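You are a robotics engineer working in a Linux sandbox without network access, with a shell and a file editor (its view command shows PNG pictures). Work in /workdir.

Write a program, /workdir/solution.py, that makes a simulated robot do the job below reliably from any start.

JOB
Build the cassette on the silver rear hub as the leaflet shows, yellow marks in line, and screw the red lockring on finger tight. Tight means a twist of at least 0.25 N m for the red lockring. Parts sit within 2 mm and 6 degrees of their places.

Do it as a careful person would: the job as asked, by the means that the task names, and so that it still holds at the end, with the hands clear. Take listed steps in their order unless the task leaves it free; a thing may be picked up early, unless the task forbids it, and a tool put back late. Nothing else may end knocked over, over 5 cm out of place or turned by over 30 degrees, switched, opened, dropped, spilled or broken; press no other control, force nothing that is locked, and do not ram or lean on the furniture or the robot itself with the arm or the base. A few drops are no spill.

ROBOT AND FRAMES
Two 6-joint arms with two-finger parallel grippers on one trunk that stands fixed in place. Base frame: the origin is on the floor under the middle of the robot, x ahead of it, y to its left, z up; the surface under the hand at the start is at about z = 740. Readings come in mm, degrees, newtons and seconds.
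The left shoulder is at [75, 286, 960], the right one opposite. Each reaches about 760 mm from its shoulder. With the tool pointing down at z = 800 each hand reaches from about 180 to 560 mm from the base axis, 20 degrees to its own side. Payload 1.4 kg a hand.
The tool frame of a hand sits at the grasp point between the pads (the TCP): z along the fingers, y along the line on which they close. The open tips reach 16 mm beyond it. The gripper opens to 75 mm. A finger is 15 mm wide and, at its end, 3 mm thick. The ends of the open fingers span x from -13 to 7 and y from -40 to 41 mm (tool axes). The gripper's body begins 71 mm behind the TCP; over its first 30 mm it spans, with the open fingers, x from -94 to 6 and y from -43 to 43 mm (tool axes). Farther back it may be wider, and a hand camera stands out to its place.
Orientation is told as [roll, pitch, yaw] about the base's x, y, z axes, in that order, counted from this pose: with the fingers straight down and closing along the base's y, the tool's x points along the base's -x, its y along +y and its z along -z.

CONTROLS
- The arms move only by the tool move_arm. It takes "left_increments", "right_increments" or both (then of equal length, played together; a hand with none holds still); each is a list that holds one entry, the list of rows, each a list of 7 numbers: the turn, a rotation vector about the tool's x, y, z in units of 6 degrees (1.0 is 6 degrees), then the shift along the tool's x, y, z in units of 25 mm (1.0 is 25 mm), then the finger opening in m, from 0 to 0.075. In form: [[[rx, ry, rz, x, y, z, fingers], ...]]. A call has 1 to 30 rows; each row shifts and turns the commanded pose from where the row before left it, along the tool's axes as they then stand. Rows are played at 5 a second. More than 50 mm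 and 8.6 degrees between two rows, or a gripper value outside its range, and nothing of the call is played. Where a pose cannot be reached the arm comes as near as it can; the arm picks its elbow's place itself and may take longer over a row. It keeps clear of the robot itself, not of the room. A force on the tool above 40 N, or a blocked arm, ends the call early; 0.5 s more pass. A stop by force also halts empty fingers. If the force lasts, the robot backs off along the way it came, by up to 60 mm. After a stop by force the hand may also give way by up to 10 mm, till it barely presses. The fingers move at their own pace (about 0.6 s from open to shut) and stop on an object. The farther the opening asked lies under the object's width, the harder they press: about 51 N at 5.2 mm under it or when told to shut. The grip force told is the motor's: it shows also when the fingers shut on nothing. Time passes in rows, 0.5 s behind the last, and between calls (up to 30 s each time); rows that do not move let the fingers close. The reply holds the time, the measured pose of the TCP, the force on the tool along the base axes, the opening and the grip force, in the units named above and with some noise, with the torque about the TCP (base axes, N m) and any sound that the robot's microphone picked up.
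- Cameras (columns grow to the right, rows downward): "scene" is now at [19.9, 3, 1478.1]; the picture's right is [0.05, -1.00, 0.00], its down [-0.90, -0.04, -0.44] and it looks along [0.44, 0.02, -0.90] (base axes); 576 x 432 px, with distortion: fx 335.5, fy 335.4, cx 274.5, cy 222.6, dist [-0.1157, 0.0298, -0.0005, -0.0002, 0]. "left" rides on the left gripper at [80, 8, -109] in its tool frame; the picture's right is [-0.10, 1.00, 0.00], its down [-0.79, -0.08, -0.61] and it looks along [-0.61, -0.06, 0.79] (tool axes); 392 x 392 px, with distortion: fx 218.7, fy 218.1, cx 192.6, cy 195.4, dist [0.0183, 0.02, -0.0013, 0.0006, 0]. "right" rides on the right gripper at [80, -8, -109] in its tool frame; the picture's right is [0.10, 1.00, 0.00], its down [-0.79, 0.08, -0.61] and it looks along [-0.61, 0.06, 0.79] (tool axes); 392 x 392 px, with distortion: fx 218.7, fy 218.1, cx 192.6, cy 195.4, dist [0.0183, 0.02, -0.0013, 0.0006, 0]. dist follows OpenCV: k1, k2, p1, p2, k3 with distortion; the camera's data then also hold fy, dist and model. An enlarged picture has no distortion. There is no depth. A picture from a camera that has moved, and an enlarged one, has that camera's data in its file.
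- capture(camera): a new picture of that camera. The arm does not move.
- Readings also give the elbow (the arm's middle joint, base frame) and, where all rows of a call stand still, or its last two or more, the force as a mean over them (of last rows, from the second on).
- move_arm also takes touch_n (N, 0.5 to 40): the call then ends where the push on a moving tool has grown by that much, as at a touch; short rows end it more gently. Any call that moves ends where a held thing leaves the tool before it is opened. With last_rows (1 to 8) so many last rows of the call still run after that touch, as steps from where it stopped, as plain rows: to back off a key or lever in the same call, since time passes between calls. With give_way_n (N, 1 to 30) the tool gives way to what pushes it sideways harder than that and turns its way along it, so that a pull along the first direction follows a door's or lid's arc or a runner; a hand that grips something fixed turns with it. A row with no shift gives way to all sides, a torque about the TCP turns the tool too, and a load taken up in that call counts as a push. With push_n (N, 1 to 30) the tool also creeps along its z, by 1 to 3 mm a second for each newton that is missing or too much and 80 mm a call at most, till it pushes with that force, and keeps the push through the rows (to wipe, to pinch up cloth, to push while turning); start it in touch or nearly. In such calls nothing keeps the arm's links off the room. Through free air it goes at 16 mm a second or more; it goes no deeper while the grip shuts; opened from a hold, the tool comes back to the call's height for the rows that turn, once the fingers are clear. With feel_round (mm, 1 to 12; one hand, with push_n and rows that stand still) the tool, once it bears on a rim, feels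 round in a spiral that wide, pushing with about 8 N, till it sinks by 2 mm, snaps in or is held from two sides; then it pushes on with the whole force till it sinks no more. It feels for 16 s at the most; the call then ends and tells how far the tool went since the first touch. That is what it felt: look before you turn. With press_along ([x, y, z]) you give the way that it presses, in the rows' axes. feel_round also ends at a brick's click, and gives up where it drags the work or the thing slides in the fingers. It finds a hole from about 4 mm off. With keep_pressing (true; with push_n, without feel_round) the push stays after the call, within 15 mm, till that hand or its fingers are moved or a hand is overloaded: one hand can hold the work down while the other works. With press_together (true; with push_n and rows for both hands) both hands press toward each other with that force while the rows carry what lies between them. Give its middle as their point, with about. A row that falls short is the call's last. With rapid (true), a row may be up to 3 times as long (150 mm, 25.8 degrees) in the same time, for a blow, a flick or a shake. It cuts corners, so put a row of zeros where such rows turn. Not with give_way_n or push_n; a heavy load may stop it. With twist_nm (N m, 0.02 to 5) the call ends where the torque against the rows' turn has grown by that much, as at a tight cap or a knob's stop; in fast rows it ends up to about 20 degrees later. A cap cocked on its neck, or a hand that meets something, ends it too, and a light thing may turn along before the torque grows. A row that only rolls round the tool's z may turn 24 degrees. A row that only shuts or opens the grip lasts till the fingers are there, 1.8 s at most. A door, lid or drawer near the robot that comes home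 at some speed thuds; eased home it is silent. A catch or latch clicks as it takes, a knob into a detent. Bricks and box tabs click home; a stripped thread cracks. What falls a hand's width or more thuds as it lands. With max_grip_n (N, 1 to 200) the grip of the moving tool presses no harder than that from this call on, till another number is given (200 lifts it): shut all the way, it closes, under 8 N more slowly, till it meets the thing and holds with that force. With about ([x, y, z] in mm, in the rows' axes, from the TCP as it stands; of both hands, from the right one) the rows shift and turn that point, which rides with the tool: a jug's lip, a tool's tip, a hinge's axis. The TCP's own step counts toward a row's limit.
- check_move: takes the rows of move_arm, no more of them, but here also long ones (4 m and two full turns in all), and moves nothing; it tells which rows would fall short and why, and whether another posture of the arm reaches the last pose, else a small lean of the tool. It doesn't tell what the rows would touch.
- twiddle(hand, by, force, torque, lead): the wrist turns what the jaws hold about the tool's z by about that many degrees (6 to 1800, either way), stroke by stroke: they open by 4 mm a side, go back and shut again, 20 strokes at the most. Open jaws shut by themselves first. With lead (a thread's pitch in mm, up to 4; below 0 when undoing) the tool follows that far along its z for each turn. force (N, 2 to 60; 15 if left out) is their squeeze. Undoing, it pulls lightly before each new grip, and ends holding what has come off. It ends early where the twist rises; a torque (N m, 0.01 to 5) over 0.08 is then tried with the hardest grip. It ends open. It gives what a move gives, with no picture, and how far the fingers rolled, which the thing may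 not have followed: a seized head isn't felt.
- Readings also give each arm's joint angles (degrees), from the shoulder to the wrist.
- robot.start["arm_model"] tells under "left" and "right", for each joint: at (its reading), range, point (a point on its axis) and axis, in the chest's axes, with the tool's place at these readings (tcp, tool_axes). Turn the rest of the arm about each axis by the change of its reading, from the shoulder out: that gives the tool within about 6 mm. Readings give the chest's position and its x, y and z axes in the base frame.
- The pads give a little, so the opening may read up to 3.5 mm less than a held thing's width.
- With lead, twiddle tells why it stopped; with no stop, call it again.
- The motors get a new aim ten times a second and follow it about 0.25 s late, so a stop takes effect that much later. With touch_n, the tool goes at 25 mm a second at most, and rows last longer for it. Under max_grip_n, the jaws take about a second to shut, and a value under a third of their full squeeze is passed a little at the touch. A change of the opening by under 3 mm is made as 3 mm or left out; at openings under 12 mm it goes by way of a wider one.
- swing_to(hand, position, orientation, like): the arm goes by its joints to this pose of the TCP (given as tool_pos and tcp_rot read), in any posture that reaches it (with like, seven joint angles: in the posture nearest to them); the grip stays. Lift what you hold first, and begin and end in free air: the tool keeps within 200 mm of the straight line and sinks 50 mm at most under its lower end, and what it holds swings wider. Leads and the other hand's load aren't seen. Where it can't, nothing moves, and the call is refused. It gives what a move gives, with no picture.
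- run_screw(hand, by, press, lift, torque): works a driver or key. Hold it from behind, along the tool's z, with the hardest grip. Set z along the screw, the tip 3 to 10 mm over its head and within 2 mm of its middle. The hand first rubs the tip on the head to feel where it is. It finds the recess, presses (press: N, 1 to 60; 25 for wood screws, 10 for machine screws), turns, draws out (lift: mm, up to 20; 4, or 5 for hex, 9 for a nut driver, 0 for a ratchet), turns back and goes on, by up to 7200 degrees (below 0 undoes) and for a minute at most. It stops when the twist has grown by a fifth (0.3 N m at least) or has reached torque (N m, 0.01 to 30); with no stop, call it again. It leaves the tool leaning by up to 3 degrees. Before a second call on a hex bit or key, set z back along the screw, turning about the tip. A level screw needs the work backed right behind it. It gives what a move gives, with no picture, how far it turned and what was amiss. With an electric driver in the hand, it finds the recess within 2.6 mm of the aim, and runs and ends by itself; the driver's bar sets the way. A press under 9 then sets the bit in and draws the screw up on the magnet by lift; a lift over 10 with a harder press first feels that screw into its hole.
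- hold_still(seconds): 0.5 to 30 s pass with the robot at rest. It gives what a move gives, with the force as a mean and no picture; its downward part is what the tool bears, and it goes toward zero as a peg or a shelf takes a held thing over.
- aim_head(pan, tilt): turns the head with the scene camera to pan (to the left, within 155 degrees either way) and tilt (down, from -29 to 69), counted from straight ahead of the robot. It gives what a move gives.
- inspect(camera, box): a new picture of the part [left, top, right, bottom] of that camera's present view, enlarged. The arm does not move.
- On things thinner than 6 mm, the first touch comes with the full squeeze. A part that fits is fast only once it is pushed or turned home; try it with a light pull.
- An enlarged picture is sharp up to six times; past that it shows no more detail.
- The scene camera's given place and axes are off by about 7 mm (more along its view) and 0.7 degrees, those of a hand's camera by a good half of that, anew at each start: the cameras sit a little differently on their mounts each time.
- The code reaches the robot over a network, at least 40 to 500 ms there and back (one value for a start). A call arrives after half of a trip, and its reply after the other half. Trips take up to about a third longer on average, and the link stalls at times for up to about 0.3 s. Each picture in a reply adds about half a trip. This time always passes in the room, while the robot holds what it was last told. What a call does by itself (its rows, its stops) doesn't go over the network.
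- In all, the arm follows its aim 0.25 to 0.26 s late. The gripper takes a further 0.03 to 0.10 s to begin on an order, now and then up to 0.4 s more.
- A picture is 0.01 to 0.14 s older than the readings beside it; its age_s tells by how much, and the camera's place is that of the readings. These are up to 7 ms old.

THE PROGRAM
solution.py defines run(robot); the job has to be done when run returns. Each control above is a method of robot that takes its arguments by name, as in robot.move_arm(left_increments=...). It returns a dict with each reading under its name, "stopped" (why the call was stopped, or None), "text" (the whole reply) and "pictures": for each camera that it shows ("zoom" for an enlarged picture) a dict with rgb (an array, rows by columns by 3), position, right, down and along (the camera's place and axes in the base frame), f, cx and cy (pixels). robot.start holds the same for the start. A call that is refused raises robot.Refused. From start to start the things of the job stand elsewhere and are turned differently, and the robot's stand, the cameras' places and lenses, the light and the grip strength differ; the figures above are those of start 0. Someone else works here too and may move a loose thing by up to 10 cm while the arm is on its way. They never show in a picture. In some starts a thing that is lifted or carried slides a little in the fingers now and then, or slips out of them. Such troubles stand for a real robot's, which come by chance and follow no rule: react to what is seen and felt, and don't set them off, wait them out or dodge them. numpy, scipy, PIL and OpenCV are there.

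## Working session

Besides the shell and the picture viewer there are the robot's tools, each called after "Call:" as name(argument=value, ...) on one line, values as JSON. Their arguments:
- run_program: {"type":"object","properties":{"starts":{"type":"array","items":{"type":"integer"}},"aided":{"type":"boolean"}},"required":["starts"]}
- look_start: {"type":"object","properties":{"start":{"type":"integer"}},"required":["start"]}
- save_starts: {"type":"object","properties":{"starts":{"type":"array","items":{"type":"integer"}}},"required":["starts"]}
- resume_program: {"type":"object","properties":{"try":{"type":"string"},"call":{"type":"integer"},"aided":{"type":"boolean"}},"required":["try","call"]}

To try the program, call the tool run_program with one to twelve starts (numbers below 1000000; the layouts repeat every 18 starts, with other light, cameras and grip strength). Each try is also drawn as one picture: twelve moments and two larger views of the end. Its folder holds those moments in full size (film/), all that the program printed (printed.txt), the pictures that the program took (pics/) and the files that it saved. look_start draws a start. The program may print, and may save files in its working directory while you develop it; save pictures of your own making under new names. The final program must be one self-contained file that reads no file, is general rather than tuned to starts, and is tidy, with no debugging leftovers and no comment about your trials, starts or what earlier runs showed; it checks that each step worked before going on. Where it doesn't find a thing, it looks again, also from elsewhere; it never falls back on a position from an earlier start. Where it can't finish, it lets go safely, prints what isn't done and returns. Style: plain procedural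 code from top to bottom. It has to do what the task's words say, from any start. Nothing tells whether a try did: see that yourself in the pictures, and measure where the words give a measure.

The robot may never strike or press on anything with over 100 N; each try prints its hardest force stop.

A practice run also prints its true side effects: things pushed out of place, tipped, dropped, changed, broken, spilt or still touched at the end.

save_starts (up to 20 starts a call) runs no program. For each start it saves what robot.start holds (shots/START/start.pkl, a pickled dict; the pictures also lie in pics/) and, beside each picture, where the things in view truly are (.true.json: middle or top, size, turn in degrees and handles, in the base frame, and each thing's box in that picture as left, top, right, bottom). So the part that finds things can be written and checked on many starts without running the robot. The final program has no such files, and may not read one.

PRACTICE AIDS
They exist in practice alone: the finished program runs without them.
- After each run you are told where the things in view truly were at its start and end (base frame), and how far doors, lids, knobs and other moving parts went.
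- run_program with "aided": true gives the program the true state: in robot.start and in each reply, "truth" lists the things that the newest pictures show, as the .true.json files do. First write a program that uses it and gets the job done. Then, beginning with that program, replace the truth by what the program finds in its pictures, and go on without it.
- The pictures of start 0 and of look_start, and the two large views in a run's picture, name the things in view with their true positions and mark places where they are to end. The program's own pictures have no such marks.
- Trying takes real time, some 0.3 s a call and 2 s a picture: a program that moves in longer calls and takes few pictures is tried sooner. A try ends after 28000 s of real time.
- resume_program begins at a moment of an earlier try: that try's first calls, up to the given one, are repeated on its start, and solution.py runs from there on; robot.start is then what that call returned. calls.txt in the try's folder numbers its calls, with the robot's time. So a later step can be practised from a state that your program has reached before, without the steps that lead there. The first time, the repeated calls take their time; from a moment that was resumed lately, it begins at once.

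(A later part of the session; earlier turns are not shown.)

```bash
cd /workdir/dev; cat src/40_arms.py src/50_looking.py
```

```text
# ---------------------------------------------------------------- the arms' geometry

JOINT_RANGE = np.array([[-148, 173], [-88, 118], [2, 175], [-88, 88], [2, 178], [-118, 118]], float)
UPPER_ARM, FOREARM, FOREARM_CRANK, WRIST_LINK = 264.0, 252.24, 13.761, 74.0
WRIST_TO_TCP = np.array([166.3, 0.0, -44.0])
WRIST_TO_TOOL = about("y", 90)
FULL_OPENING = 75.0
BODY, ARM, UNLADEN = slice(12, None), slice(42, None), slice(51)
DECK = np.array([[165 - 5000.0, 0.0, 853.0, 5000.0]])
JOINT_FRICTION = np.array([0.35, -0.7, 0.4, 0.5, 0.45, 0.4])


def shoulder_of(side):
    return np.array([60.0, 300.0 * side, 960.0])


def arm_at(side, joints):
    """The tool's pose at these joint angles, and the places of the elbow and the two wrist joints."""
    axes = about("z", -side * joints[0])
    shoulder = shoulder_of(side) + axes @ [20, 0, 0]
    axes = axes @ about("y", joints[1])
    elbow = shoulder + axes @ [0, 0, UPPER_ARM]
    axes = axes @ about("y", joints[2] - 90)
    pitch_joint = elbow + axes @ [245, 0, 60]
    axes = axes @ about("y", joints[3])
    wrist = pitch_joint + axes @ [WRIST_LINK, 0, 0]
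    axes = axes @ about("z", side * (joints[4] - 90)) @ about("x", -side * joints[5])
    return (wrist + axes @ WRIST_TO_TCP, axes @ WRIST_TO_TOOL), (elbow, pitch_joint, wrist)


def pose_at(side, joints):
    return arm_at(side, joints)[0]


def joints_for(side, pose):
    """The joint angles for a pose of the tool; beyond its reach, those of the stretched arm."""
    axes = pose[1] @ WRIST_TO_TOOL.T
    wrist = pose[0] - axes @ WRIST_TO_TCP - shoulder_of(side)
    axes = about("z", -bearing(wrist)) @ axes
    pitch = np.arctan2(-axes[2, 0], axes[0, 0])
    yaw = np.degrees(np.arcsin(np.clip(axes[1, 0], -1, 1)))
    roll = np.degrees(np.arctan2(-axes[1, 2], axes[1, 1]))
    out = norm(wrist[:2]) - 20 - WRIST_LINK * np.cos(pitch)
    rise = wrist[2] + WRIST_LINK * np.sin(pitch)
    bend = np.arccos(np.clip((out ** 2 + rise ** 2 - UPPER_ARM ** 2 - FOREARM ** 2) / (2 * UPPER_ARM * FOREARM), -1, 1))
    lift = np.degrees(np.arctan2(out, rise) - np.arctan2(FOREARM * np.sin(bend), UPPER_ARM + FOREARM * np.cos(bend)))
    elbow = np.degrees(bend) + FOREARM_CRANK
    return np.array([-side * bearing(wrist), lift, elbow, wrap(np.degrees(pitch) - lift - elbow + 90),
                     90 + side * yaw, -side * roll])


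def room_of(joints):
    """How far a posture is from the joints' limits, the stretched arm, a wrist over the shoulder and the robot's deck."""
    lift, forearm, pitch = np.radians(np.cumsum(joints[1:4]) - [0, FOREARM_CRANK, 0])
    out = UPPER_ARM * np.sin(lift) + FOREARM * np.sin(forearm) + WRIST_LINK * np.sin(pitch)
    room = min((joints - JOINT_RANGE[:, 0]).min(), (JOINT_RANGE[:, 1] - joints).min(), (joints[2] - 30) / 1.5, (out - 80) / 3)
    return room if room < 0 else min(room, (gap_to_posts(balls_at(1, joints, 40.0), DECK) - 8) / 1.5)


def leaning(azimuth, lean):
    """Tool axes with the fingers leaning from straight down toward azimuth, closing level."""
    return about("z", azimuth) @ about("y", -lean) @ HAND_DOWN


@cache
def hand_balls(side, opening):
    """Balls (middle and radius, in the tool's frame) that stand for the fingers, the gripper and its camera."""
    balls = [(x, s * (opening / 2 + y), z, y) for s in (1, -1)
             for x, z, y in ((5, 14, 2), (-3, 14, 2), (3, -10, 4), (-22, -10, 4), (-2, -35, 9), (-40, -35, 9))]
    balls += [(x, y, z, 3) for x in (-91, -68, -44, -20, 3) for y in (-40, 0, 40) for z in (-65, -98)]
    balls += [(-44, 0, z, 32) for z in (-120, -160)] + [(86, 9 * side, -118, 22), (35, 0, -115, 22)]
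    return np.array(balls, float)


def balls_at(side, joints, opening):
    (place, axes), (elbow, pitch_joint, wrist) = arm_at(side, joints)
    balls = hand_balls(side, opening)
    links = [elbow + (pitch_joint - elbow) * f for f in (0.25, 0.5, 0.75, 1.0)] + [wrist]
    return np.vstack([np.column_stack([balls[:, :3] @ axes.T + place, balls[:, 3]]),
                      np.column_stack([links, [42, 42, 45, 50, 42]])])


def arm_balls(hand, joints, opening):
    return balls_at(hand.side, joints + hand.offsets, opening) + [*hand.base, 0]


def gap_to_posts(balls, posts):
    """The least gap between balls and upright posts, given as rows of x, y, top and radius."""
    beside = np.linalg.norm(balls[:, None, :2] - posts[:, :2], axis=2) - posts[:, 3]
    above = balls[:, None, 2] - posts[:, 2]
    gap = np.where((beside > 0) & (above > 0), np.hypot(beside, above), np.maximum(beside, above))
    return float((gap - balls[:, 3:]).min())


def gap_between(balls, others):
    return float((np.linalg.norm(balls[:, None, :3] - others[:, :3], axis=2) - balls[:, 3:] - others[:, 3]).min())


def gap_to_sight(balls, eye, target):
    """The least gap between balls and the line of sight from eye to target."""
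    way = unit(target - eye)
    along = ((balls[:, :3] - eye) @ way).clip(0, norm(target - eye))
    return float((np.linalg.norm(balls[:, :3] - eye - along[:, None] * way, axis=1) - balls[:, 3]).min())


# ---------------------------------------------------------------- moving a hand
# True poses are those in the scene camera's frame. A hand keeps the pose it was last told (aim), the pose
# it reads, and how its true pose differs from that just now (shift, twist). From all its sightings it
# learns how far its joints are off their readings (offsets) and its shoulder off its place (base).

SIGHTING_NOISE = np.array([2, 2, 2, 0.6, 0.6, 0.6])
LIKELY_ERRORS = np.array([0.7, 0.8, 1.3, 2.5, 2.5, 2.5, 9, 9, 7])


def new_hand(name):
    return SimpleNamespace(name=name, side=SIDE[name], aim=None, read=None, opening=FULL_OPENING, width=FULL_OPENING,
                           shift=np.zeros(3), twist=np.eye(3), sightings={}, offsets=np.zeros(6), base=np.zeros(3),
                           mount=None, held=None)


def note_readings(bench, reply):
    for hand in bench.hands.values():
        if hand.name + "_tool_pos" in reply:
            axes = Rotation.from_euler("xyz", reply[hand.name + "_tcp_rot"], degrees=True).as_matrix() @ HAND_DOWN
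            hand.read = np.array(reply[hand.name + "_tool_pos"], float), axes
            hand.width = reply[hand.name + "_width"]
            hand.force = np.array(reply.get(hand.name + "_mean force", reply[hand.name + "_wrist_force"]), float)
            hand.torque = np.array(reply[hand.name + "_torque"], float)
    return reply


def true_pose(hand):
    return hand.read[0] + hand.shift, hand.twist @ hand.read[1]


def reading_for(hand, pose):
    return pose[0] - hand.shift, hand.twist.T @ pose[1]


def posture_for(hand, pose):
    """The joint readings at which the hand has this true pose."""
    return joints_for(hand.side, shifted(pose, -hand.base)) - hand.offsets


def pose_of(hand, joints):
    """The hand's true pose at these joint readings."""
    return shifted(pose_at(hand.side, joints + hand.offsets), hand.base)


def set_true_pose(hand, pose):
    hand.shift, hand.twist = pose[0] - hand.read[0], pose[1] @ hand.read[1].T


def learn_true_pose(hand, pose):
    set_true_pose(hand, pose)
    joints = joints_for(hand.side, hand.read)
    slopes = [difference(pose_at(hand.side, joints + step), pose_at(hand.side, joints)) * 100 for step in np.eye(6) / 100]
    equations = np.column_stack([*slopes, np.eye(6, 3), difference(pose, hand.read)]) / SIGHTING_NOISE[:, None]
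    hand.sightings[tuple(joints // 30)] = equations
    rows = np.vstack([*hand.sightings.values(), np.eye(9, 10) / LIKELY_ERRORS[:, None]])
    hand.offsets, hand.base = np.split(np.linalg.lstsq(rows[:, :9], rows[:, 9], rcond=None)[0], [6])


def line(start, end, step=25.0, swing=5.0):
    """Poses along the straight way from start to end, one for each row."""
    count = max(1, int(np.ceil(max(norm(end[0] - start[0]) / step, norm(turn_vector(end[1] @ start[1].T)) / swing))))
    return [between(start, end, share) for share in np.arange(1, count + 1) / count]


def play(bench, hand, aims, opening=None, rest=0, **limits):
    """Lead the hand through these aims, one in each row, with one opening or one for each of them.
    Tells whether the twist limit ended the move; any other early stop is trouble."""
    openings = np.broadcast_to(hand.opening if opening is None else opening, max(len(aims), 1))
    steps = [(aim, width) for start, end, width in zip([hand.aim] + aims, aims, openings)
             for aim in line(start, end, 48, 8.4)]
    steps += [(aims[-1] if aims else hand.aim, openings[-1])] * rest
    for first in range(0, len(steps), 30):
        rows = []
        for aim, hand.opening in steps[first:first + 30]:
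            shift, rotation = relative(hand.aim, aim)
            rows.append([float(v) for v in (*turn_vector(rotation) / 6, *shift / 25, hand.opening / 1000)])
            hand.aim = aim
        reply = note_readings(bench, bench.robot.move_arm(**{hand.name + "_increments": [rows]}, **limits))
        if reply["stopped"] or "out of reach" in reply["text"]:
            hand.aim = hand.read
            if "torque grew" in str(reply["stopped"]):
                return True
            raise Trouble(f"the {hand.name} arm was {reply['stopped'] or 'short of its aim'}")
    return False


def glide(bench, hand, pose):
    """Move the hand straight to a true pose nearby."""
    play(bench, hand, line(hand.aim, reading_for(hand, pose), 10), rest=1)


def trembling(hand, aims, strengths):
    """The same aims with a tremble of the joints on them, about as large as friction lets them trail."""
    postures = [joints_for(hand.side, aim) + JOINT_FRICTION * strength * (-1) ** row
                for row, (aim, strength) in enumerate(zip(aims, np.broadcast_to(strengths, len(aims))))]
    return [pose_at(hand.side, joints.clip(*JOINT_RANGE.T)) for joints in postures]


def settle(bench, hand, pose, trust=0.5):
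    """Move to a true pose and shake the joints' friction out there. The reading then tells where the aim lies."""
    way = line(hand.aim, reading_for(hand, pose), 8, 3)
    aims = trembling(hand, way + way[-1:] * 13, np.r_[np.full(len(way) - 1, 1.8), np.linspace(1.8, 0.5, 14)])
    play(bench, hand, aims + way[-1:])
    note("settled", difference(hand.read, hand.aim))
    hand.aim = between(hand.aim, hand.read, trust)
# ---------------------------------------------------------------- looking

TABLE_HEIGHT = 740.0
PLAN_HEIGHT = TABLE_HEIGHT + 31
WORK_AREA = (190, 690), (-560, 560)
SURE_SHARE = 0.42
FOUND_SHARE = 0.53
GOOD_SHARE = 0.68
CLEAR_MARK = 0.5


def new_bench(robot):
    bench = SimpleNamespace(robot=robot, hands={name: new_hand(name) for name in SIDE}, lenses={}, hub=None, stack=[],
                            grasp=None, loose=None, parts=[], homes=[], posts=[], missed=[], floor=TABLE_HEIGHT + 12)
    note_readings(bench, robot.start)
    for camera, picture in robot.start["pictures"].items():
        bench.lenses[camera] = make_view(picture, camera_pose(picture))
    for hand in bench.hands.values():
        hand.aim = hand.read
        hand.mount = hand.given_mount = relative(hand.read, bench.lenses[hand.name]["pose"])
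    return bench


def eye_of(bench, camera):
    if camera == "scene":
        return bench.lenses["scene"]["pose"]
    return compose(true_pose(bench.hands[camera]), bench.hands[camera].mount)


def hidden_by_hands(bench, eye):
    left, right = (hidden_by_hand(true_pose(hand), hand.width, eye) for hand in bench.hands.values())
    return lambda points: left(points) | right(points)


def look(bench, camera, centre, radius):
    """An enlarged view of the ball round centre."""
    lens = {**bench.lenses[camera], "pose": eye_of(bench, camera)}
    size = np.array(lens["image"].shape[1::-1], float)
    across = np.vstack([lens["pose"][1].T[:2], -lens["pose"][1].T[:2]])
    pixels = project(lens, centre + radius * across)
    half = size * np.clip((np.ptp(pixels, axis=0) / size).max() / 2, 1 / 12, 0.49)
    middle = np.clip(pixels.mean(0), half, size - half)
    box = [float(v) for v in (*(middle - half), *(middle + half))]
    picture = bench.robot.inspect(camera=camera, box=box)["pictures"]["zoom"]
    if camera != "scene":
        hand = bench.hands[camera]
        hand.read = compose(camera_pose(picture), inverse(hand.given_mount))
    view = make_view(picture, eye_of(bench, camera))
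    return {**view, "hidden": hidden_by_hands(bench, view["pose"][0])}


def aim_head(bench, pan, tilt):
    note_readings(bench, bench.robot.aim_head(pan=pan, tilt=tilt))
    picture = bench.robot.capture(camera="scene")["pictures"]["scene"]
    bench.lenses["scene"] = make_view(picture, camera_pose(picture))


def calibrate_camera(bench, hand):
    """Find from the open fingers how the hand's camera really sits."""
    hand.mount = hand.given_mount
    views = []
    for y in (-38, 38):
        view = look(bench, hand.name, compose(true_pose(hand), (np.array([3.0, y, 4.0]), np.eye(3)))[0], 22)
        views.append({**view, "pose": hand.given_mount, "hidden": None})
    guesses = [(depth * unit(hand.given_mount[0]), np.eye(3)) for depth in range(-12, 13, 2)]
    fits = [locate(views, finger_outline, guess, [5, 5, 5, 0.4, 0.4, 0.4], 10) for guess in guesses]
    tool, share = max(fits, key=lambda fit: fit[1])
    note("cal", share, tool[0], turn_vector(tool[1]))
    if share > 0.5:
        hand.mount = relative(tool, hand.given_mount)


def leeway(span):
    """Slack, span, depth and tilt for locating a thing that may be this far from where a hand is thought to be."""
    return [span] * 3 + [1.2 + span / 6] * 3, span, span / 2, span / 4


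def take_bearings(hand, seen, known, span):
    """A thing of known pose was seen at another through this hand's camera: correct the hand's true pose."""
    away = difference(seen, known)
    if norm(away[:3]) > 2 * span + 6 or norm(away[3:]) > span / 3 + 5:
        raise Trouble(f"the {hand.name} hand's camera and the scene camera disagree")
    learn_true_pose(hand, compose(known, relative(seen, true_pose(hand))))


def plan_view(bench):
    """The work area from straight above at the parts' height, one pixel to the millimetre (rows along x)."""
    xs, ys = (np.arange(*span) for span in WORK_AREA)
    points = np.stack(np.broadcast_arrays(xs[:, None], ys, PLAN_HEIGHT), -1).astype(float)
    plan, nearest = np.zeros(points.shape, np.float32), np.full(points.shape[:2], np.inf)
    for x in np.linspace(*WORK_AREA[0], 5)[1::2]:
        for y in np.linspace(*WORK_AREA[1], 9)[1::2]:
            view = look(bench, "scene", np.array([x, y, PLAN_HEIGHT]), 135)
            pixels = project(view, points)
            distance = np.hypot(points[..., 0] - x, points[..., 1] - y)
            better = in_picture(view, pixels, 1) & (distance < nearest)
            plan[better], nearest[better] = sample(view["image"], pixels)[better], distance[better]
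    return plan


def at_height(bench, spot, height):
    """Where a thing that shows at this spot of the plan view is, if it lies at that height."""
    eye = eye_of(bench, "scene")[0]
    return eye + (np.r_[spot, PLAN_HEIGHT] - eye) * (height - eye[2]) / (PLAN_HEIGHT - eye[2])


def peaks_of(score, count, apart):
    """The highest places of a score over the plan view, as (x, y)."""
    score, found = score.copy(), []
    for _ in range(count):
        row, column = np.unravel_index(score.argmax(), score.shape)
        found.append(np.array([row + WORK_AREA[0][0], column + WORK_AREA[1][0]], float))
        score[max(row - apart, 0):row + apart, max(column - apart, 0):column + apart] = -np.inf
    return found


def disc_grid(radius):
    x, y = np.mgrid[-radius:radius + 1, -radius:radius + 1]
    return np.hypot(x, y), np.arctan2(y, x)


def correlate(image, kernel):
    return fftconvolve(image, kernel[::-1, ::-1], "same")


def teeth_score(plan, teeth):
    """How well a circle of that many teeth is centred on each place of the plan view."""
    radius, angle = disc_grid(int(radius_of(teeth)) + 2)
    band = (np.abs(radius - pitch_radius(teeth) + 1) < 2.5) * 1.0
    band /= band.sum()
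    channels = np.moveaxis(np.log(plan + 10), 2, 0)
    kernel = band * np.exp(1j * teeth * angle)
    wave = sum(np.abs(correlate(c, kernel - band * kernel.sum())) ** 2 for c in channels)
    spread = sum(correlate(c * c, band) - correlate(c, band) ** 2 for c in channels)
    return wave / (spread + 0.003)


def ring_score(image, inner, outer):
    """How well a bright ring with these radii is centred on each place of the image."""
    image = cv2.GaussianBlur(image, (0, 0), 0.8)
    slope = cv2.Sobel(image, -1, 0, 1) + 1j * cv2.Sobel(image, -1, 1, 0)
    slope /= np.abs(slope) + 0.15
    radius, angle = disc_grid(int(outer) + 3)
    bands = [np.exp(-0.5 * (radius - r) ** 2) for r in (inner, outer)]
    rising, falling = (correlate(slope, band / band.sum() * np.exp(-1j * angle)).real for band in bands)
    return rising - falling


def redness(image):
    return np.log((image[..., 0] + 10) / (image[..., 1] + 10))


def mark_turn(views, teeth, pose):
    """The turn that faces the sprocket's pose to its mark, and how much yellower it is there than where the pose
    faces now. The mark is a triangle, yellower and brighter than the metal on both sides of it. Glare can wash it
    out, but not the dark lettering that the larger sprockets have opposite it."""
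    radii = (18.7, 19.6) if teeth == 11 else (20.5, 22.3, 24.0)
    mark = np.array([[(x, y + side * (x / 2 - 6), 0) for x in radii for y in (-0.6, 0, 0.6)] for side in (0, 1, -1)])
    lettering = np.array([[(x, y + side * 7.5, 0) for x in (-20.6, -21.4, -22.2) for y in np.linspace(-2.8, 2.8, 9)]
                          for side in (0, 1, -1)])
    turns = np.arange(teeth) * 360 / teeth
    yellow = bright = dark = 0
    for view in views:
        red, green, blue = np.moveaxis(colours(view, pose, np.array([mark @ about("z", t).T for t in turns])), -1, 0)
        bright += np.median(np.sqrt(green + 10), axis=2)
        yellow += np.median(np.sqrt(green + 10) * (green - blue) / (red + green + blue + 30), axis=2)
        grey = np.sqrt(colours(view, pose, np.array([lettering @ about("z", t).T for t in turns]))[..., 1] + 10).mean(2)
        dark += np.clip(grey[:, 1:].min(1) - grey[:, 0], 0, 0.6) * (teeth >= 15)
    score = yellow + 0.2 * bright
    best = (score[:, 0] - score[:, 1:].max(1) + dark).argmax()
    return turns[best], yellow[best, 0] - yellow[0, 0]


def fit_part(views, kind, guess, slack, span, depth=0.0, tilt=0.0, clear_mark=None):
    """Find a part near its guessed pose. With clear_mark a sprocket may be turned any way,
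    and its pose goes over to another tooth if the mark is at least that clear there."""
    outline, any_turn = part_outline(kind), kind in SPROCKETS and clear_mark is not None
    pose, share = locate(views, outline, guess, slack, span, depth, tilt, 180 / kind if any_turn else 0)
    if any_turn:
        angle, clear = mark_turn(views, kind, pose)
        note("mark", wrap(angle), clear)
        if angle and clear > clear_mark:
            pose, share = refine(views, outline, (pose[0], pose[1] @ about("z", angle)), slack, (2.5, 1.5, 1.5))
    return pose, share


def fit_lying_part(bench, kind, place, depth):
    """Fit a part that lies level near place in the scene camera; gives its pose and the share matched.
    A sprocket seen before keeps its turn unless its mark clearly shows another."""
    view = look(bench, "scene", place, radius_of(kind) + 21)
    turns = [heading(part.pose[1]) for part in bench.parts if part.kind == kind]
    guess, clear_mark = (place, about("z", turns[0] if turns else 0)), CLEAR_MARK if turns else -np.inf
    pose, share = fit_part([view], kind, guess, [20, 20, depth, 1, 1, 30], 13, depth, 0, clear_mark)
    return (pose[0], about("z", heading(pose[1]))), share


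def likeness(plan, kind):
    """How much each place of the plan view looks like the middle of such a part."""
    if kind in SPROCKETS:
        return teeth_score(plan, kind)
    if kind == "spacer":
        return ring_score(-np.log(plan.mean(2) + 10), 16.8, 21.8)
    return ring_score(redness(plan), 11.0, 20.5)


def find_parts(bench, plan, kinds):
    """Look for these parts at the likeliest places of the plan view; gives those that were found lying level."""
    found = []
    for kind in [kind for kind in (*SPROCKETS, "lockring", "spacer") if kind in kinds]:
        sprockets = [part.pose[0][2] for part in found if part.kind in SPROCKETS]
        level, depth = (np.median(sprockets), 5) if len(sprockets) > 2 else (PLAN_HEIGHT, 15)
        wanted, fits = kinds.count(kind), []
        for spot in peaks_of(likeness(plan, kind), wanted + 8, 25):
            good = [pose for pose, share in fits if share > GOOD_SHARE]
            taken = any(norm(place[:2] - spot) < 35 for place, _ in good + [part.pose for part in found])
            on_hub = norm(at_height(bench, spot, bench.hub[0][2] - 30)[:2] - bench.hub[0][:2]) < 65
            if len(good) < wanted and not taken and not on_hub:
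                fits.append(fit_lying_part(bench, kind, at_height(bench, spot, level), depth))
        for pose, share in sorted(fits, key=lambda fit: -fit[1])[:wanted]:
            note("found", kind, pose[0], heading(pose[1]), share)
            if share > (GOOD_SHARE if kind == "lockring" else FOUND_SHARE):
                found.append(SimpleNamespace(kind=kind, pose=pose))
    return found


def blurred_over(view, parts):
    """The view with these parts blurred out of it."""
    image, mask = view["image"], np.zeros(view["image"].shape[:2], np.float32)
    for part in parts:
        rim = project(view, part.pose[0] + polar(radius_of(part.kind) + 3, np.arange(0, 360, 15)))
        cv2.fillConvexPoly(mask, rim.round().astype(np.int32), 1.0)
    mask = cv2.GaussianBlur(mask, (0, 0), 2)[..., None]
    return {**view, "image": image + mask * (cv2.GaussianBlur(image, (0, 0), 15) - image)}


def find_fallen(bench, home, others):
    """Search the way from a part's pedestal to the hub for it, tipped any way. Gives the part, or None."""
    route, fits = (bench.hub[0] - home.pose[0]) * [1, 1, 0], []
    for along in np.arange(25, norm(route), 70):
        guess = shifted(home.pose, along * unit(route) - 7 * UP)
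        view = blurred_over(look(bench, "scene", guess[0], radius_of(home.kind) + 55), others)
        guess, _ = fit_part([view], home.kind, guess, [50, 50, 10, 40, 40, 30], 50, 0, 45, -np.inf)
        view = blurred_over(look(bench, "scene", guess[0], radius_of(home.kind) + 15), others)
        fits.append(fit_part([view], home.kind, guess, [10] * 6, 6, 12, 6, -np.inf))
        note("tipped", view, [(part_outline(home.kind), fits[-1][0])], fits[-1][1], fits[-1][0][0], tilt_of(fits[-1][0][1]))
        if fits[-1][1] > GOOD_SHARE:
            break
    pose, share = max(fits, key=lambda fit: fit[1])
    return SimpleNamespace(kind=home.kind, pose=pose) if share > FOUND_SHARE else None


def find_hub(bench, plan):
    """The hub's pose, sought over the reddest broad patches of the plan view (its stand), or None."""
    outline = hub_outline(bench.stack)
    height, depth = (bench.hub[0][2], 1) if bench.hub else (TABLE_HEIGHT + 140, 20)
    red = (redness(plan) > np.log((plan[..., 1] + 10) / (plan[..., 2] + 10)) + 0.25).astype(np.float32)
    for spot in peaks_of(cv2.blur(red, (121, 121)), 3, 80):
        place = np.r_[spot + [10, 0], height]
        view = look(bench, "scene", place - 20 * UP, 75)
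        pose, share = locate([view], outline, (place, about("z", 180)), [40, 40, depth, 1, 1, 20], 35, 0.75 * depth, 0, 30)
        if share > FOUND_SHARE:
            return pose
    return None
```

```bash
cd /workdir/dev; cat src/60_travel.py src/70_grasps.py src/80_picking.py
```

```text
# ---------------------------------------------------------------- ways through free air

SAFE_GAP = 18.0
ARMS_APART = 78.0
LEAFLET_STEPS = ((105, 50), (135, 120), (170, 260))


def obstacles(bench, except_for=None):
    """Upright posts (x, y, top, radius) for the board, the parts and their pedestals, the hub and the leaflet."""
    posts = [(0, 0, bench.floor, 5000), *DECK, *bench.posts]
    posts += [(*part.pose[0][:2], part.pose[0][2] + 2, radius_of(part.kind)) for part in bench.parts
              if part is not except_for]
    if bench.hub is None:
        return np.array(posts + [(0, 0, TABLE_HEIGHT + 170, 5000)], float)
    x, y, top = bench.hub[0]
    posts += [(x, y, top + AXLE_HEIGHT, 18), (x, y, top - FREEHUB_LENGTH, 45)]
    posts += [(x + along, y + across, bench.floor + 15, 26) for along, across in product((-42, -14, 14, 42), repeat=2)]
    posts += [(x, y, top + level, radius_of(kind)) for kind, level in stack_levels(bench.stack)]
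    posts += [(x + behind + 5000, y, bench.floor + height, 5000) for behind, height in LEAFLET_STEPS]
    return np.array(posts, float)


def balls_of(hand, joints):
    """Balls for the arm and for what it holds."""
    balls = arm_balls(hand, joints, hand.opening)
    if hand.held is None:
        return balls
    place, axes = compose(pose_of(hand, joints), hand.held.grip)
    rim = np.vstack([polar(radius_of(hand.held.kind) * f, np.arange(0, 360, 30), -3) for f in (0.4, 0.7, 1.0)])
    return np.vstack([balls, np.column_stack([rim @ axes.T + place, np.full(len(rim), 4.0)])])


def straight_way(side, postures):
    """Postures that lead the tool in straight lines through these ones."""
    poses = [pose_at(side, joints) for joints in postures]
    between_them = [pose for a, b in zip(poses, poses[1:]) for pose in line(a, b, 20, 6)]
    return np.array(postures[:1] + [joints_for(side, pose) for pose in between_them])


def paced(side, postures):
    """One posture for each row along the way through these ones, eased at both ends."""
    fine = np.vstack([postures[0]] + [np.linspace(a, b, 2 + int(np.abs(b - a).max() / 10))[1:]
                                      for a, b in zip(postures, postures[1:])])
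    places = np.array([pose_at(side, joints)[0] for joints in fine])
    steps = np.maximum(np.abs(np.diff(fine, axis=0)).max(1) / 5, np.linalg.norm(np.diff(places, axis=0), axis=1) / 25)
    length = np.r_[0, np.cumsum(steps)]
    shares = np.linspace(0, 1, 3 + int(length[-1]))[1:]
    marks = length[-1] * (shares - 0.06 * np.sin(2 * np.pi * shares))
    return np.column_stack([np.interp(marks, length, angles) for angles in fine.T])


def raised(side, joints, lift):
    return joints_for(side, shifted(pose_at(side, joints), max(lift, 0) * UP))


def plain_ways(side, start, end):
    """Ways from one posture to another, straight or over a higher stop, shortest first."""
    low, high = (pose_at(side, joints)[0][2] for joints in (start, end))
    stops = [[]] + [[raised(side, (start + end) / 2, lift)] for lift in (40, 80, 130)]
    for height in TABLE_HEIGHT + np.array([130, 175, 220]):
        up, down = raised(side, start, height - low), raised(side, end, height - high)
        stops += [[up], [down], [up, down]]
    ways = [[start] + way + [end] for way in stops]
    return sorted([paced(side, straight_way(side, way)) for way in ways] + [paced(side, way) for way in ways], key=len)


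def roundabout_ways(side, start, end):
    """More and more roundabout ways from one posture to another."""
    random = np.random.default_rng(0)
    for spread in np.linspace(15, 70, 10):
        ways = [[start, raised(side, start, random.uniform(0, 120)), (start + end) / 2 + random.uniform(-spread, spread, 6),
                 raised(side, end, random.uniform(0, 60)), end] for _ in range(30)]
        yield from sorted((paced(side, way) for way in ways), key=len)


def free_way(bench, hand, start, end):
    """Postures, one for each row, that keep the arm clear of the things and of the other arm.
    Where an end of the way is close to something, the gap has to grow from there, the faster the better."""
    other = bench.hands[OTHER[hand.name]]
    posts, others = obstacles(bench), balls_of(other, joints_for(other.side, other.read))

    def gaps(joints):
        balls = balls_of(hand, joints)
        return np.array([min(gap_to_posts(balls, posts), gap_between(balls, others)),
                         gap_between(balls[UNLADEN], others[UNLADEN]) - ARMS_APART + SAFE_GAP])

    near_start, near_end = gaps(start) - 3, gaps(end) - 3
    least_room = min(2.0, room_of(start) - 0.5, room_of(end) - 0.5)
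    plain = plain_ways(hand.side, start, end)
    for growth, ways in ((3.5, plain), (2.0, plain), (1.5, roundabout_ways(hand.side, start, end)), (0.3, plain)):
        for way in ways:
            grown = growth * np.arange(len(way))[:, None]
            needed = np.minimum(SAFE_GAP, np.minimum(near_start + grown, near_end + grown[::-1]))
            if all(room_of(joints) > least_room and (gaps(joints) > least).all() for joints, least in zip(way, needed)):
                return way
    raise Trouble(f"there is no free way for the {hand.name} arm")


def travel(bench, hand, pose, opening=None):
    """Take the hand to a true pose through free air. The fingers open wider only once it is there."""
    opening = hand.opening if opening is None else opening
    hand.opening = min(hand.opening, opening)
    way = [pose_at(hand.side, joints) for joints in free_way(bench, hand, joints_for(hand.side, hand.aim), posture_for(hand, pose))]
    try:
        play(bench, hand, way + way[-1:] * 2, [hand.opening] * len(way) + [opening] * 2)
    finally:
        set_true_pose(hand, pose_of(hand, joints_for(hand.side, hand.read)))


def park(bench, hand):
    pose = np.array([270.0, 520.0 * hand.side, 990.0]), leaning(35 * hand.side, 10)
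    if norm(true_pose(hand)[0] - pose[0]) > 40:
        travel(bench, hand, pose, hand.opening if hand.held else FULL_OPENING)
        settle(bench, hand, pose, trust=0.9)
# ---------------------------------------------------------------- choosing a grasp
# Parts that fit between the fingers are taken by the rim. The wider sprockets are pinched by
# their faces where they overhang the pedestal: the hand comes in pitched, to clear the board.

TIP_DEPTH = {"spacer": 2.5, "lockring": -1.0, 11: 2.5, 13: 3.3, 15: 4.5, 17: 5.0}
FINGER_CORNER = np.array([7.0, 0.0, 16.0])
FINGER_FACE = np.array([(x, 0, z) for z in np.arange(16.0, -31, -1) for x in (7, 0.93 * z - 20)])
PINCH_OPENING = 22.0


def is_pinched(kind):
    return 2 * radius_of(kind) > FULL_OPENING


def rim_grasp(kind, azimuth, lean, depth):
    """The tool's pose in the part's frame. The low corner of the leaning fingers reaches past the rim's
    lower edge by depth, and the rim meets them in the middle of their breadth."""
    height, slope = max(depth + rim_height_of(kind) / 2, 3.0), np.tan(np.radians(max(lean, 1)))
    corner = polar(height * slope - min(height * (slope + 1 / slope) / 2, 5.5), azimuth, -rim_height_of(kind) - depth)
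    axes = leaning(azimuth, lean)
    return corner - axes @ FINGER_CORNER, axes


def pinch_depth(kind):
    return min(18.0, radius_of(kind) - 26)


def pinch_grasp(kind, azimuth, roll, skew, pitch):
    """The tool's pose in the part's frame, pitched about the middle of the pinch."""
    axes = leaning(azimuth, 90 - pitch) @ about("z", roll)
    middle = polar(pinch_depth(kind) / 2 - radius_of(kind), azimuth + skew, -0.9)
    return middle - axes @ [0, 0, 16 - pinch_depth(kind) / 2], axes


def opening_for(kind, take):
    """How wide the fingers come to the part: those of a pitched hand have to pass over and under its rim."""
    if not is_pinched(kind):
        return min(FULL_OPENING, 2 * radius_of(kind) + 16)
    upward = take[1][:, 1] * np.sign(take[1][2, 1])
    for opening in np.arange(PINCH_OPENING, 50):
        upper, lower = (FINGER_FACE @ take[1].T + take[0] + side * opening / 2 * upward for side in (1, -1))
        upper, lower = (face[np.hypot(*face[:, :2].T) < radius_of(kind) + 1, 2] for face in (upper, lower))
        if (upper > 2.8).all() and (lower < -7.3).all():
            break
    return opening


def grasps_of(kind):
    """Ways to take and to hold the part: the tool's poses in its frame, how it is tipped on the hub
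    to give the wrist room, and the way out in the hub's frame once it is let go."""
    if not is_pinched(kind):
        for azimuth, lean in product(range(0, 360, 10), range(0, 46, 5)):
            hold = rim_grasp(kind, azimuth, lean, TIP_DEPTH[kind])
            yield SimpleNamespace(hold=hold, takes=[(hold, 0.3 * lean)], tip=np.eye(3), way_out=45 * UP)
        return
    for azimuth, roll, skew, tip in product(range(0, 360, 5), (90, -90), (0, -25, 25, -45, 45), (0, 2, 4)):
        takes = ((pinch_grasp(kind, azimuth, roll, skew, pitch), 0.4 * (pitch - 22) + 0.1 * abs(skew) + tip)
                 for pitch in range(22, 53, 6))
        yield SimpleNamespace(hold=pinch_grasp(kind, azimuth, roll, skew, 0), takes=takes,
                              tip=turn(polar(tip, azimuth + 90)), way_out=polar(-34, azimuth + skew / 2))


def backward_of(pose):
    """The level direction in which a leaning or pitched hand draws back."""
    along = pose[1][:, 2] - (pose[1][:, 0] if abs(pose[1][2, 1]) < 0.3 else 0)
    return -unit(along * [1, 1, 0])


def way_in(kind, pose):
    """Where the hand waits to look at the part, and its last stop before the pose for taking it."""
    back = backward_of(pose)
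    if is_pinched(kind):
        return shifted(pose, 22 * UP + 32 * back), shifted(pose, 3 * UP + (pinch_depth(kind) + 6) * back)
    return shifted(pose, 35 * UP), shifted(pose, 12 * UP)


def release_height(bench, kind):
    """How low the part's underside is brought on the hub: the fingers have to stay clear of the stack."""
    if is_pinched(kind):
        return stack_top(bench.stack) + 7
    return stack_top(bench.stack) + (3.5 if kind == "spacer" else max(1.0, TIP_DEPTH[kind] - 2.5))


def postures_for(hand, poses):
    """The joint angles for all these poses and the least room that they leave, or None."""
    postures, least = [], np.inf
    for pose in poses:
        postures.append(posture_for(hand, pose))
        least = min(least, room_of(postures[-1]))
        if least < 3:
            return None
    return postures, least


def share_in_sight(hand, kind, joints, place, eye):
    """How much of a part that is held at place is not hidden from the eye by the arm that holds it."""
    width = 2.0 if is_pinched(kind) else 2 * radius_of(kind)
    rim = place + polar(radius_of(kind) - 2, np.arange(0, 360, 20))
    by_arm = gap_to_sight(arm_balls(hand, joints, FULL_OPENING)[ARM], eye, place)
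    return (1 - hidden_by_hand(pose_of(hand, joints), width, eye)(rim).mean()) * np.clip(0.5 + by_arm / 30, 0, 1)


def best_grasp(bench, hand, part, failed):
    """This hand's grasp that leaves the most room at the part and at the hub and is unlike a failed one, or None."""
    posts, eye = obstacles(bench, part), eye_of(bench, "scene")[0]
    best = None
    for grasp in grasps_of(part.kind):
        at_hub = compose((bench.hub[0], bench.hub[1] @ grasp.tip), grasp.hold)
        lowest = shifted(at_hub, release_height(bench, part.kind) * UP)
        placing = postures_for(hand, [at_hub, shifted(at_hub, 35 * UP), lowest, shifted(lowest, bench.hub[1] @ grasp.way_out)])
        for take, cost in grasp.takes if placing else []:
            at_part = compose(part.pose, take)
            taking = postures_for(hand, [at_part, *way_in(part.kind, at_part), shifted(at_part, 60 * UP)])
            if not taking:
                continue
            postures, opening = placing[0] + taking[0], opening_for(part.kind, take)
            gap = min(gap_to_posts(arm_balls(hand, joints, opening)[BODY], posts) for joints in postures[2:7])
            depth = opening / 2 * abs(take[1][2, 1]) - (take[0] + take[1] @ FINGER_CORNER)[2]
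            sight = share_in_sight(hand, part.kind, postures[0], bench.hub[0], eye)
            room = min(placing[1], taking[1])
            again = failed is not None and norm(difference(take, failed.take)[3:]) < 9
            score = 14 * np.log(min(room, 16)) + 2 * min(gap, 6) + 10 * sight - cost - 2 * max(depth - 18, 0) - 10 * again
            if gap > 1 and (best is None or score > best.score):
                best = SimpleNamespace(hand=hand, take=take, hold=grasp.hold, tip=grasp.tip, way_out=grasp.way_out,
                                       postures=postures, score=score)
                best.info = np.array([room, gap, sight])  # note
    return best


def plan_grasp(bench, part, failed=None):
    """A grasp for the hand on the part's side of the hub, or else for the other one."""
    for hand in sorted(bench.hands.values(), key=lambda hand: hand.side * (bench.hub[0][1] - part.pose[0][1])):
        grasp = best_grasp(bench, hand, part, failed)
        if grasp:
            return grasp
    raise Trouble(f"neither hand can bring the {name_of(part.kind)} to the hub")


def watch_poses(hand, target):
    """Poses from which the hand's camera sees the target from the side, clear of its own fingers."""
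    for azimuth, elevation, distance, roll in product(range(50, 131, 20), (30, 42, 54), (230, 290, 360), range(0, 360, 30)):
        back = polar(np.cos(np.radians(elevation)), azimuth * hand.side, np.sin(np.radians(elevation)))
        right = unit(np.cross(UP, back))
        axes = np.column_stack([right, np.cross(-back, right), -back]) @ about("z", roll) @ about("x", -18)
        yield compose((target + distance * back, axes), inverse(hand.mount)), 0.12 * abs(azimuth - 85) + 0.03 * distance


def go_and_watch(bench, hand, postures):
    """Take this hand to where it sees the hub while the other one goes through these postures."""
    posts, eye, hub = obstacles(bench), eye_of(bench, "scene")[0], bench.hub[0]
    workers = [arm_balls(bench.hands[OTHER[hand.name]], joints, FULL_OPENING) for joints in postures]
    choices = []
    for pose, cost in watch_poses(hand, hub):
        joints = posture_for(hand, pose)
        room = room_of(joints)
        if room > 8:
            balls = arm_balls(hand, joints, FULL_OPENING)
            gap = min(gap_to_posts(balls, posts), gap_between(balls, np.vstack(workers)) - ARMS_APART + 25)
            sight = min(gap_to_sight(workers[0][BODY], compose(pose, hand.mount)[0], hub),
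                        gap_to_sight(balls, eye, hub) - 30)
            there = norm(difference(pose, true_pose(hand))) < 30
            score = 0.5 * min(room, 16) + 0.3 * min(gap, 50) + 0.4 * min(sight, 40) - cost + 3 * there
            if gap > 25:
                choices.append((score, pose, there))
    if not choices:
        raise Trouble(f"the {hand.name} hand finds no place to watch the hub from")
    _, pose, there = max(choices, key=lambda choice: choice[0])
    if not there:
        travel(bench, hand, pose, FULL_OPENING)
# ---------------------------------------------------------------- picking a part up

EMPTY_WIDTH = 0.25
STUB_HEIGHT = 2.0


def sight_part(bench, hand, part, span):
    """Look at a lying part with the hand's camera and correct the hand's true pose by it.
    A turn that is too large to be the hand's error is the part's own."""
    view = look(bench, hand.name, part.pose[0], radius_of(part.kind) + span + 4)
    seen, share = fit_part([view], part.kind, part.pose, *leeway(span))
    if span > 10 or share < GOOD_SHARE:
        seen, share = fit_part([view], part.kind, part.pose, *leeway(span), CLEAR_MARK)
    note("sight", view, [(part_outline(part.kind), seen)], share, difference(seen, part.pose))
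    if share < SURE_SHARE:
        raise Trouble(f"the {name_of(part.kind)} is not where it was")
    spin = heading(relative(part.pose, seen)[1])
    if abs(spin) > 1 + span / 4:
        part.pose = part.pose[0], part.pose[1] @ about("z", spin)
    take_bearings(hand, seen, part.pose, span)


def close_in(bench, hand, part, target, tolerance):
    """Settle at a pose beside the part, and correct it till the hand's camera agrees."""
    for attempt in range(14):
        settle(bench, hand, target)
        sight_part(bench, hand, part, 4)
        note("close_in", difference(target, true_pose(hand)))
        if (np.abs(target[0] - true_pose(hand)[0]) < np.multiply(tolerance, 1 + attempt / 20)).all():
            return
    raise Trouble(f"the {hand.name} hand doesn't come to rest at the {name_of(part.kind)}")


def take_by_rim(bench, hand, part, target):
    """Shut the fingers on the part's rim, coming in level if it barely fits between them. Gives its pose in the hand."""
    if hand.opening - 2 * radius_of(part.kind) < 8:
        beside = shifted(target, 18 * backward_of(target))
        close_in(bench, hand, part, shifted(beside, 12 * UP), 3.0)
        close_in(bench, hand, part, beside, 1.2)
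    else:
        close_in(bench, hand, part, way_in(part.kind, target)[1], 3.0)
    close_in(bench, hand, part, target, [1.5, 1.5, 0.7])
    place, axes = relative(true_pose(hand), part.pose)
    play(bench, hand, [], 0.0, rest=5, max_grip_n=200)
    return place * [1, 0, 1], axes


def pinching(part, target, opening):
    """The hand's poses and openings that tip a sprocket up to the fingers' pitch and shut on it before it slides."""
    back, pitch = backward_of(target), np.degrees(np.arcsin(-target[1][:, 2] @ part.pose[1][:, 2]))
    lever = target[0] + target[1][:, 2] * (16 - pinch_depth(part.kind) / 2) - (part.pose[0] - 20 * back - 2 * UP)
    angles = np.linspace(0, pitch, int(pitch / 4) + 1)
    poses = [shifted(target, turn(np.cross(back, UP) * angle) @ lever - lever + 2 * UP) for angle in angles]
    return poses, np.interp(angles, [0, 15, 19], [opening, 10, 0])


def take_by_faces(bench, hand, part, target):
    close_in(bench, hand, part, way_in(part.kind, target)[1], 2.0)
    close_in(bench, hand, part, shifted(target, 2 * UP), 1.5)
    poses, openings = pinching(part, target, hand.opening)
    play(bench, hand, [reading_for(hand, pose) for pose in poses], openings, rest=4, max_grip_n=200)


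def is_gripping(hand, kind):
    """Whether the shut fingers stand as far apart as this part holds them."""
    return EMPTY_WIDTH < hand.width < 3 if is_pinched(kind) else abs(hand.width + 2.3 - 2 * radius_of(kind)) < 3


def back_off(bench, hand, part, target):
    """Open the fingers and draw them away from a part on its pedestal, by the way they came."""
    opening = opening_for(part.kind, relative(part.pose, target))
    if is_pinched(part.kind) and hand.opening == 0:
        poses, openings = pinching(part, target, opening)
        play(bench, hand, [reading_for(hand, pose) for pose in poses[::-1]], openings[::-1])
    play(bench, hand, [], opening, rest=3)
    for pose in way_in(part.kind, target)[::-1]:
        if norm(pose[0] - target[0]) > norm(true_pose(hand)[0] - target[0]):
            glide(bench, hand, pose)


def pick(bench, part, grasp):
    """Take the part off its pedestal and lift it."""
    hand, target, grip = grasp.hand, compose(part.pose, grasp.take), inverse(grasp.hold)
    try:
        settle(bench, hand, way_in(part.kind, target)[0], trust=0.8)
        sight_part(bench, hand, part, 6)
        if is_pinched(part.kind):
            take_by_faces(bench, hand, part, target)
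        else:
            grip = take_by_rim(bench, hand, part, target)
        note("gripped", hand.width)
        if not is_gripping(hand, part.kind):
            raise Trouble(f"the fingers missed the {name_of(part.kind)}")
    except Trouble:
        back_off(bench, hand, part, target)
        raise
    hand.held = SimpleNamespace(kind=part.kind, grip=grip, grasp=grasp, yaw=0.0, home=part.pose, bearings=(hand.shift, hand.twist))
    bench.parts = [other for other in bench.parts if other is not part]
    x, y, level = min(bench.homes, key=lambda home: norm(home.pose[0] - part.pose[0])).pose[0]
    bench.posts += [(x, y, level + STUB_HEIGHT, 14.5), (x, y, level - rim_height_of(part.kind), 20.0)]
    play(bench, hand, [shifted(hand.aim, lift * UP) for lift in (3, 7, 12, 20, 30, 40)], rest=1)
    note("picked", hand.width, hand.force)
    if not is_gripping(hand, part.kind):
        raise Trouble(f"the {name_of(part.kind)} slipped out of the fingers")


def askew_of(held):
    """How far the part is turned in the fingers, against the grasp that was planned."""
    return heading(held.grasp.hold[1] @ held.grip[1])


def put_back(bench, hand):
    """Set the held part down on its pedestal."""
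    held = hand.held
    part = SimpleNamespace(kind=held.kind, pose=(held.home[0], held.home[1] @ about("z", askew_of(held))))
    if is_pinched(held.kind):
        target = compose(held.home, held.grasp.take)
        lifted = pinching(part, target, 0)[0][-1]
    else:
        lifted = target = compose(part.pose, inverse(held.grip))
    travel(bench, hand, shifted(lifted, 40 * UP))
    hand.shift, hand.twist = held.bearings
    for _ in range(6):
        settle(bench, hand, shifted(lifted, 7 * UP))
        if norm((true_pose(hand)[0] - lifted[0])[:2]) < 0.8:
            break
    settle(bench, hand, lifted)
    hand.held = None
    bench.parts.append(part)
    back_off(bench, hand, part, target)
```

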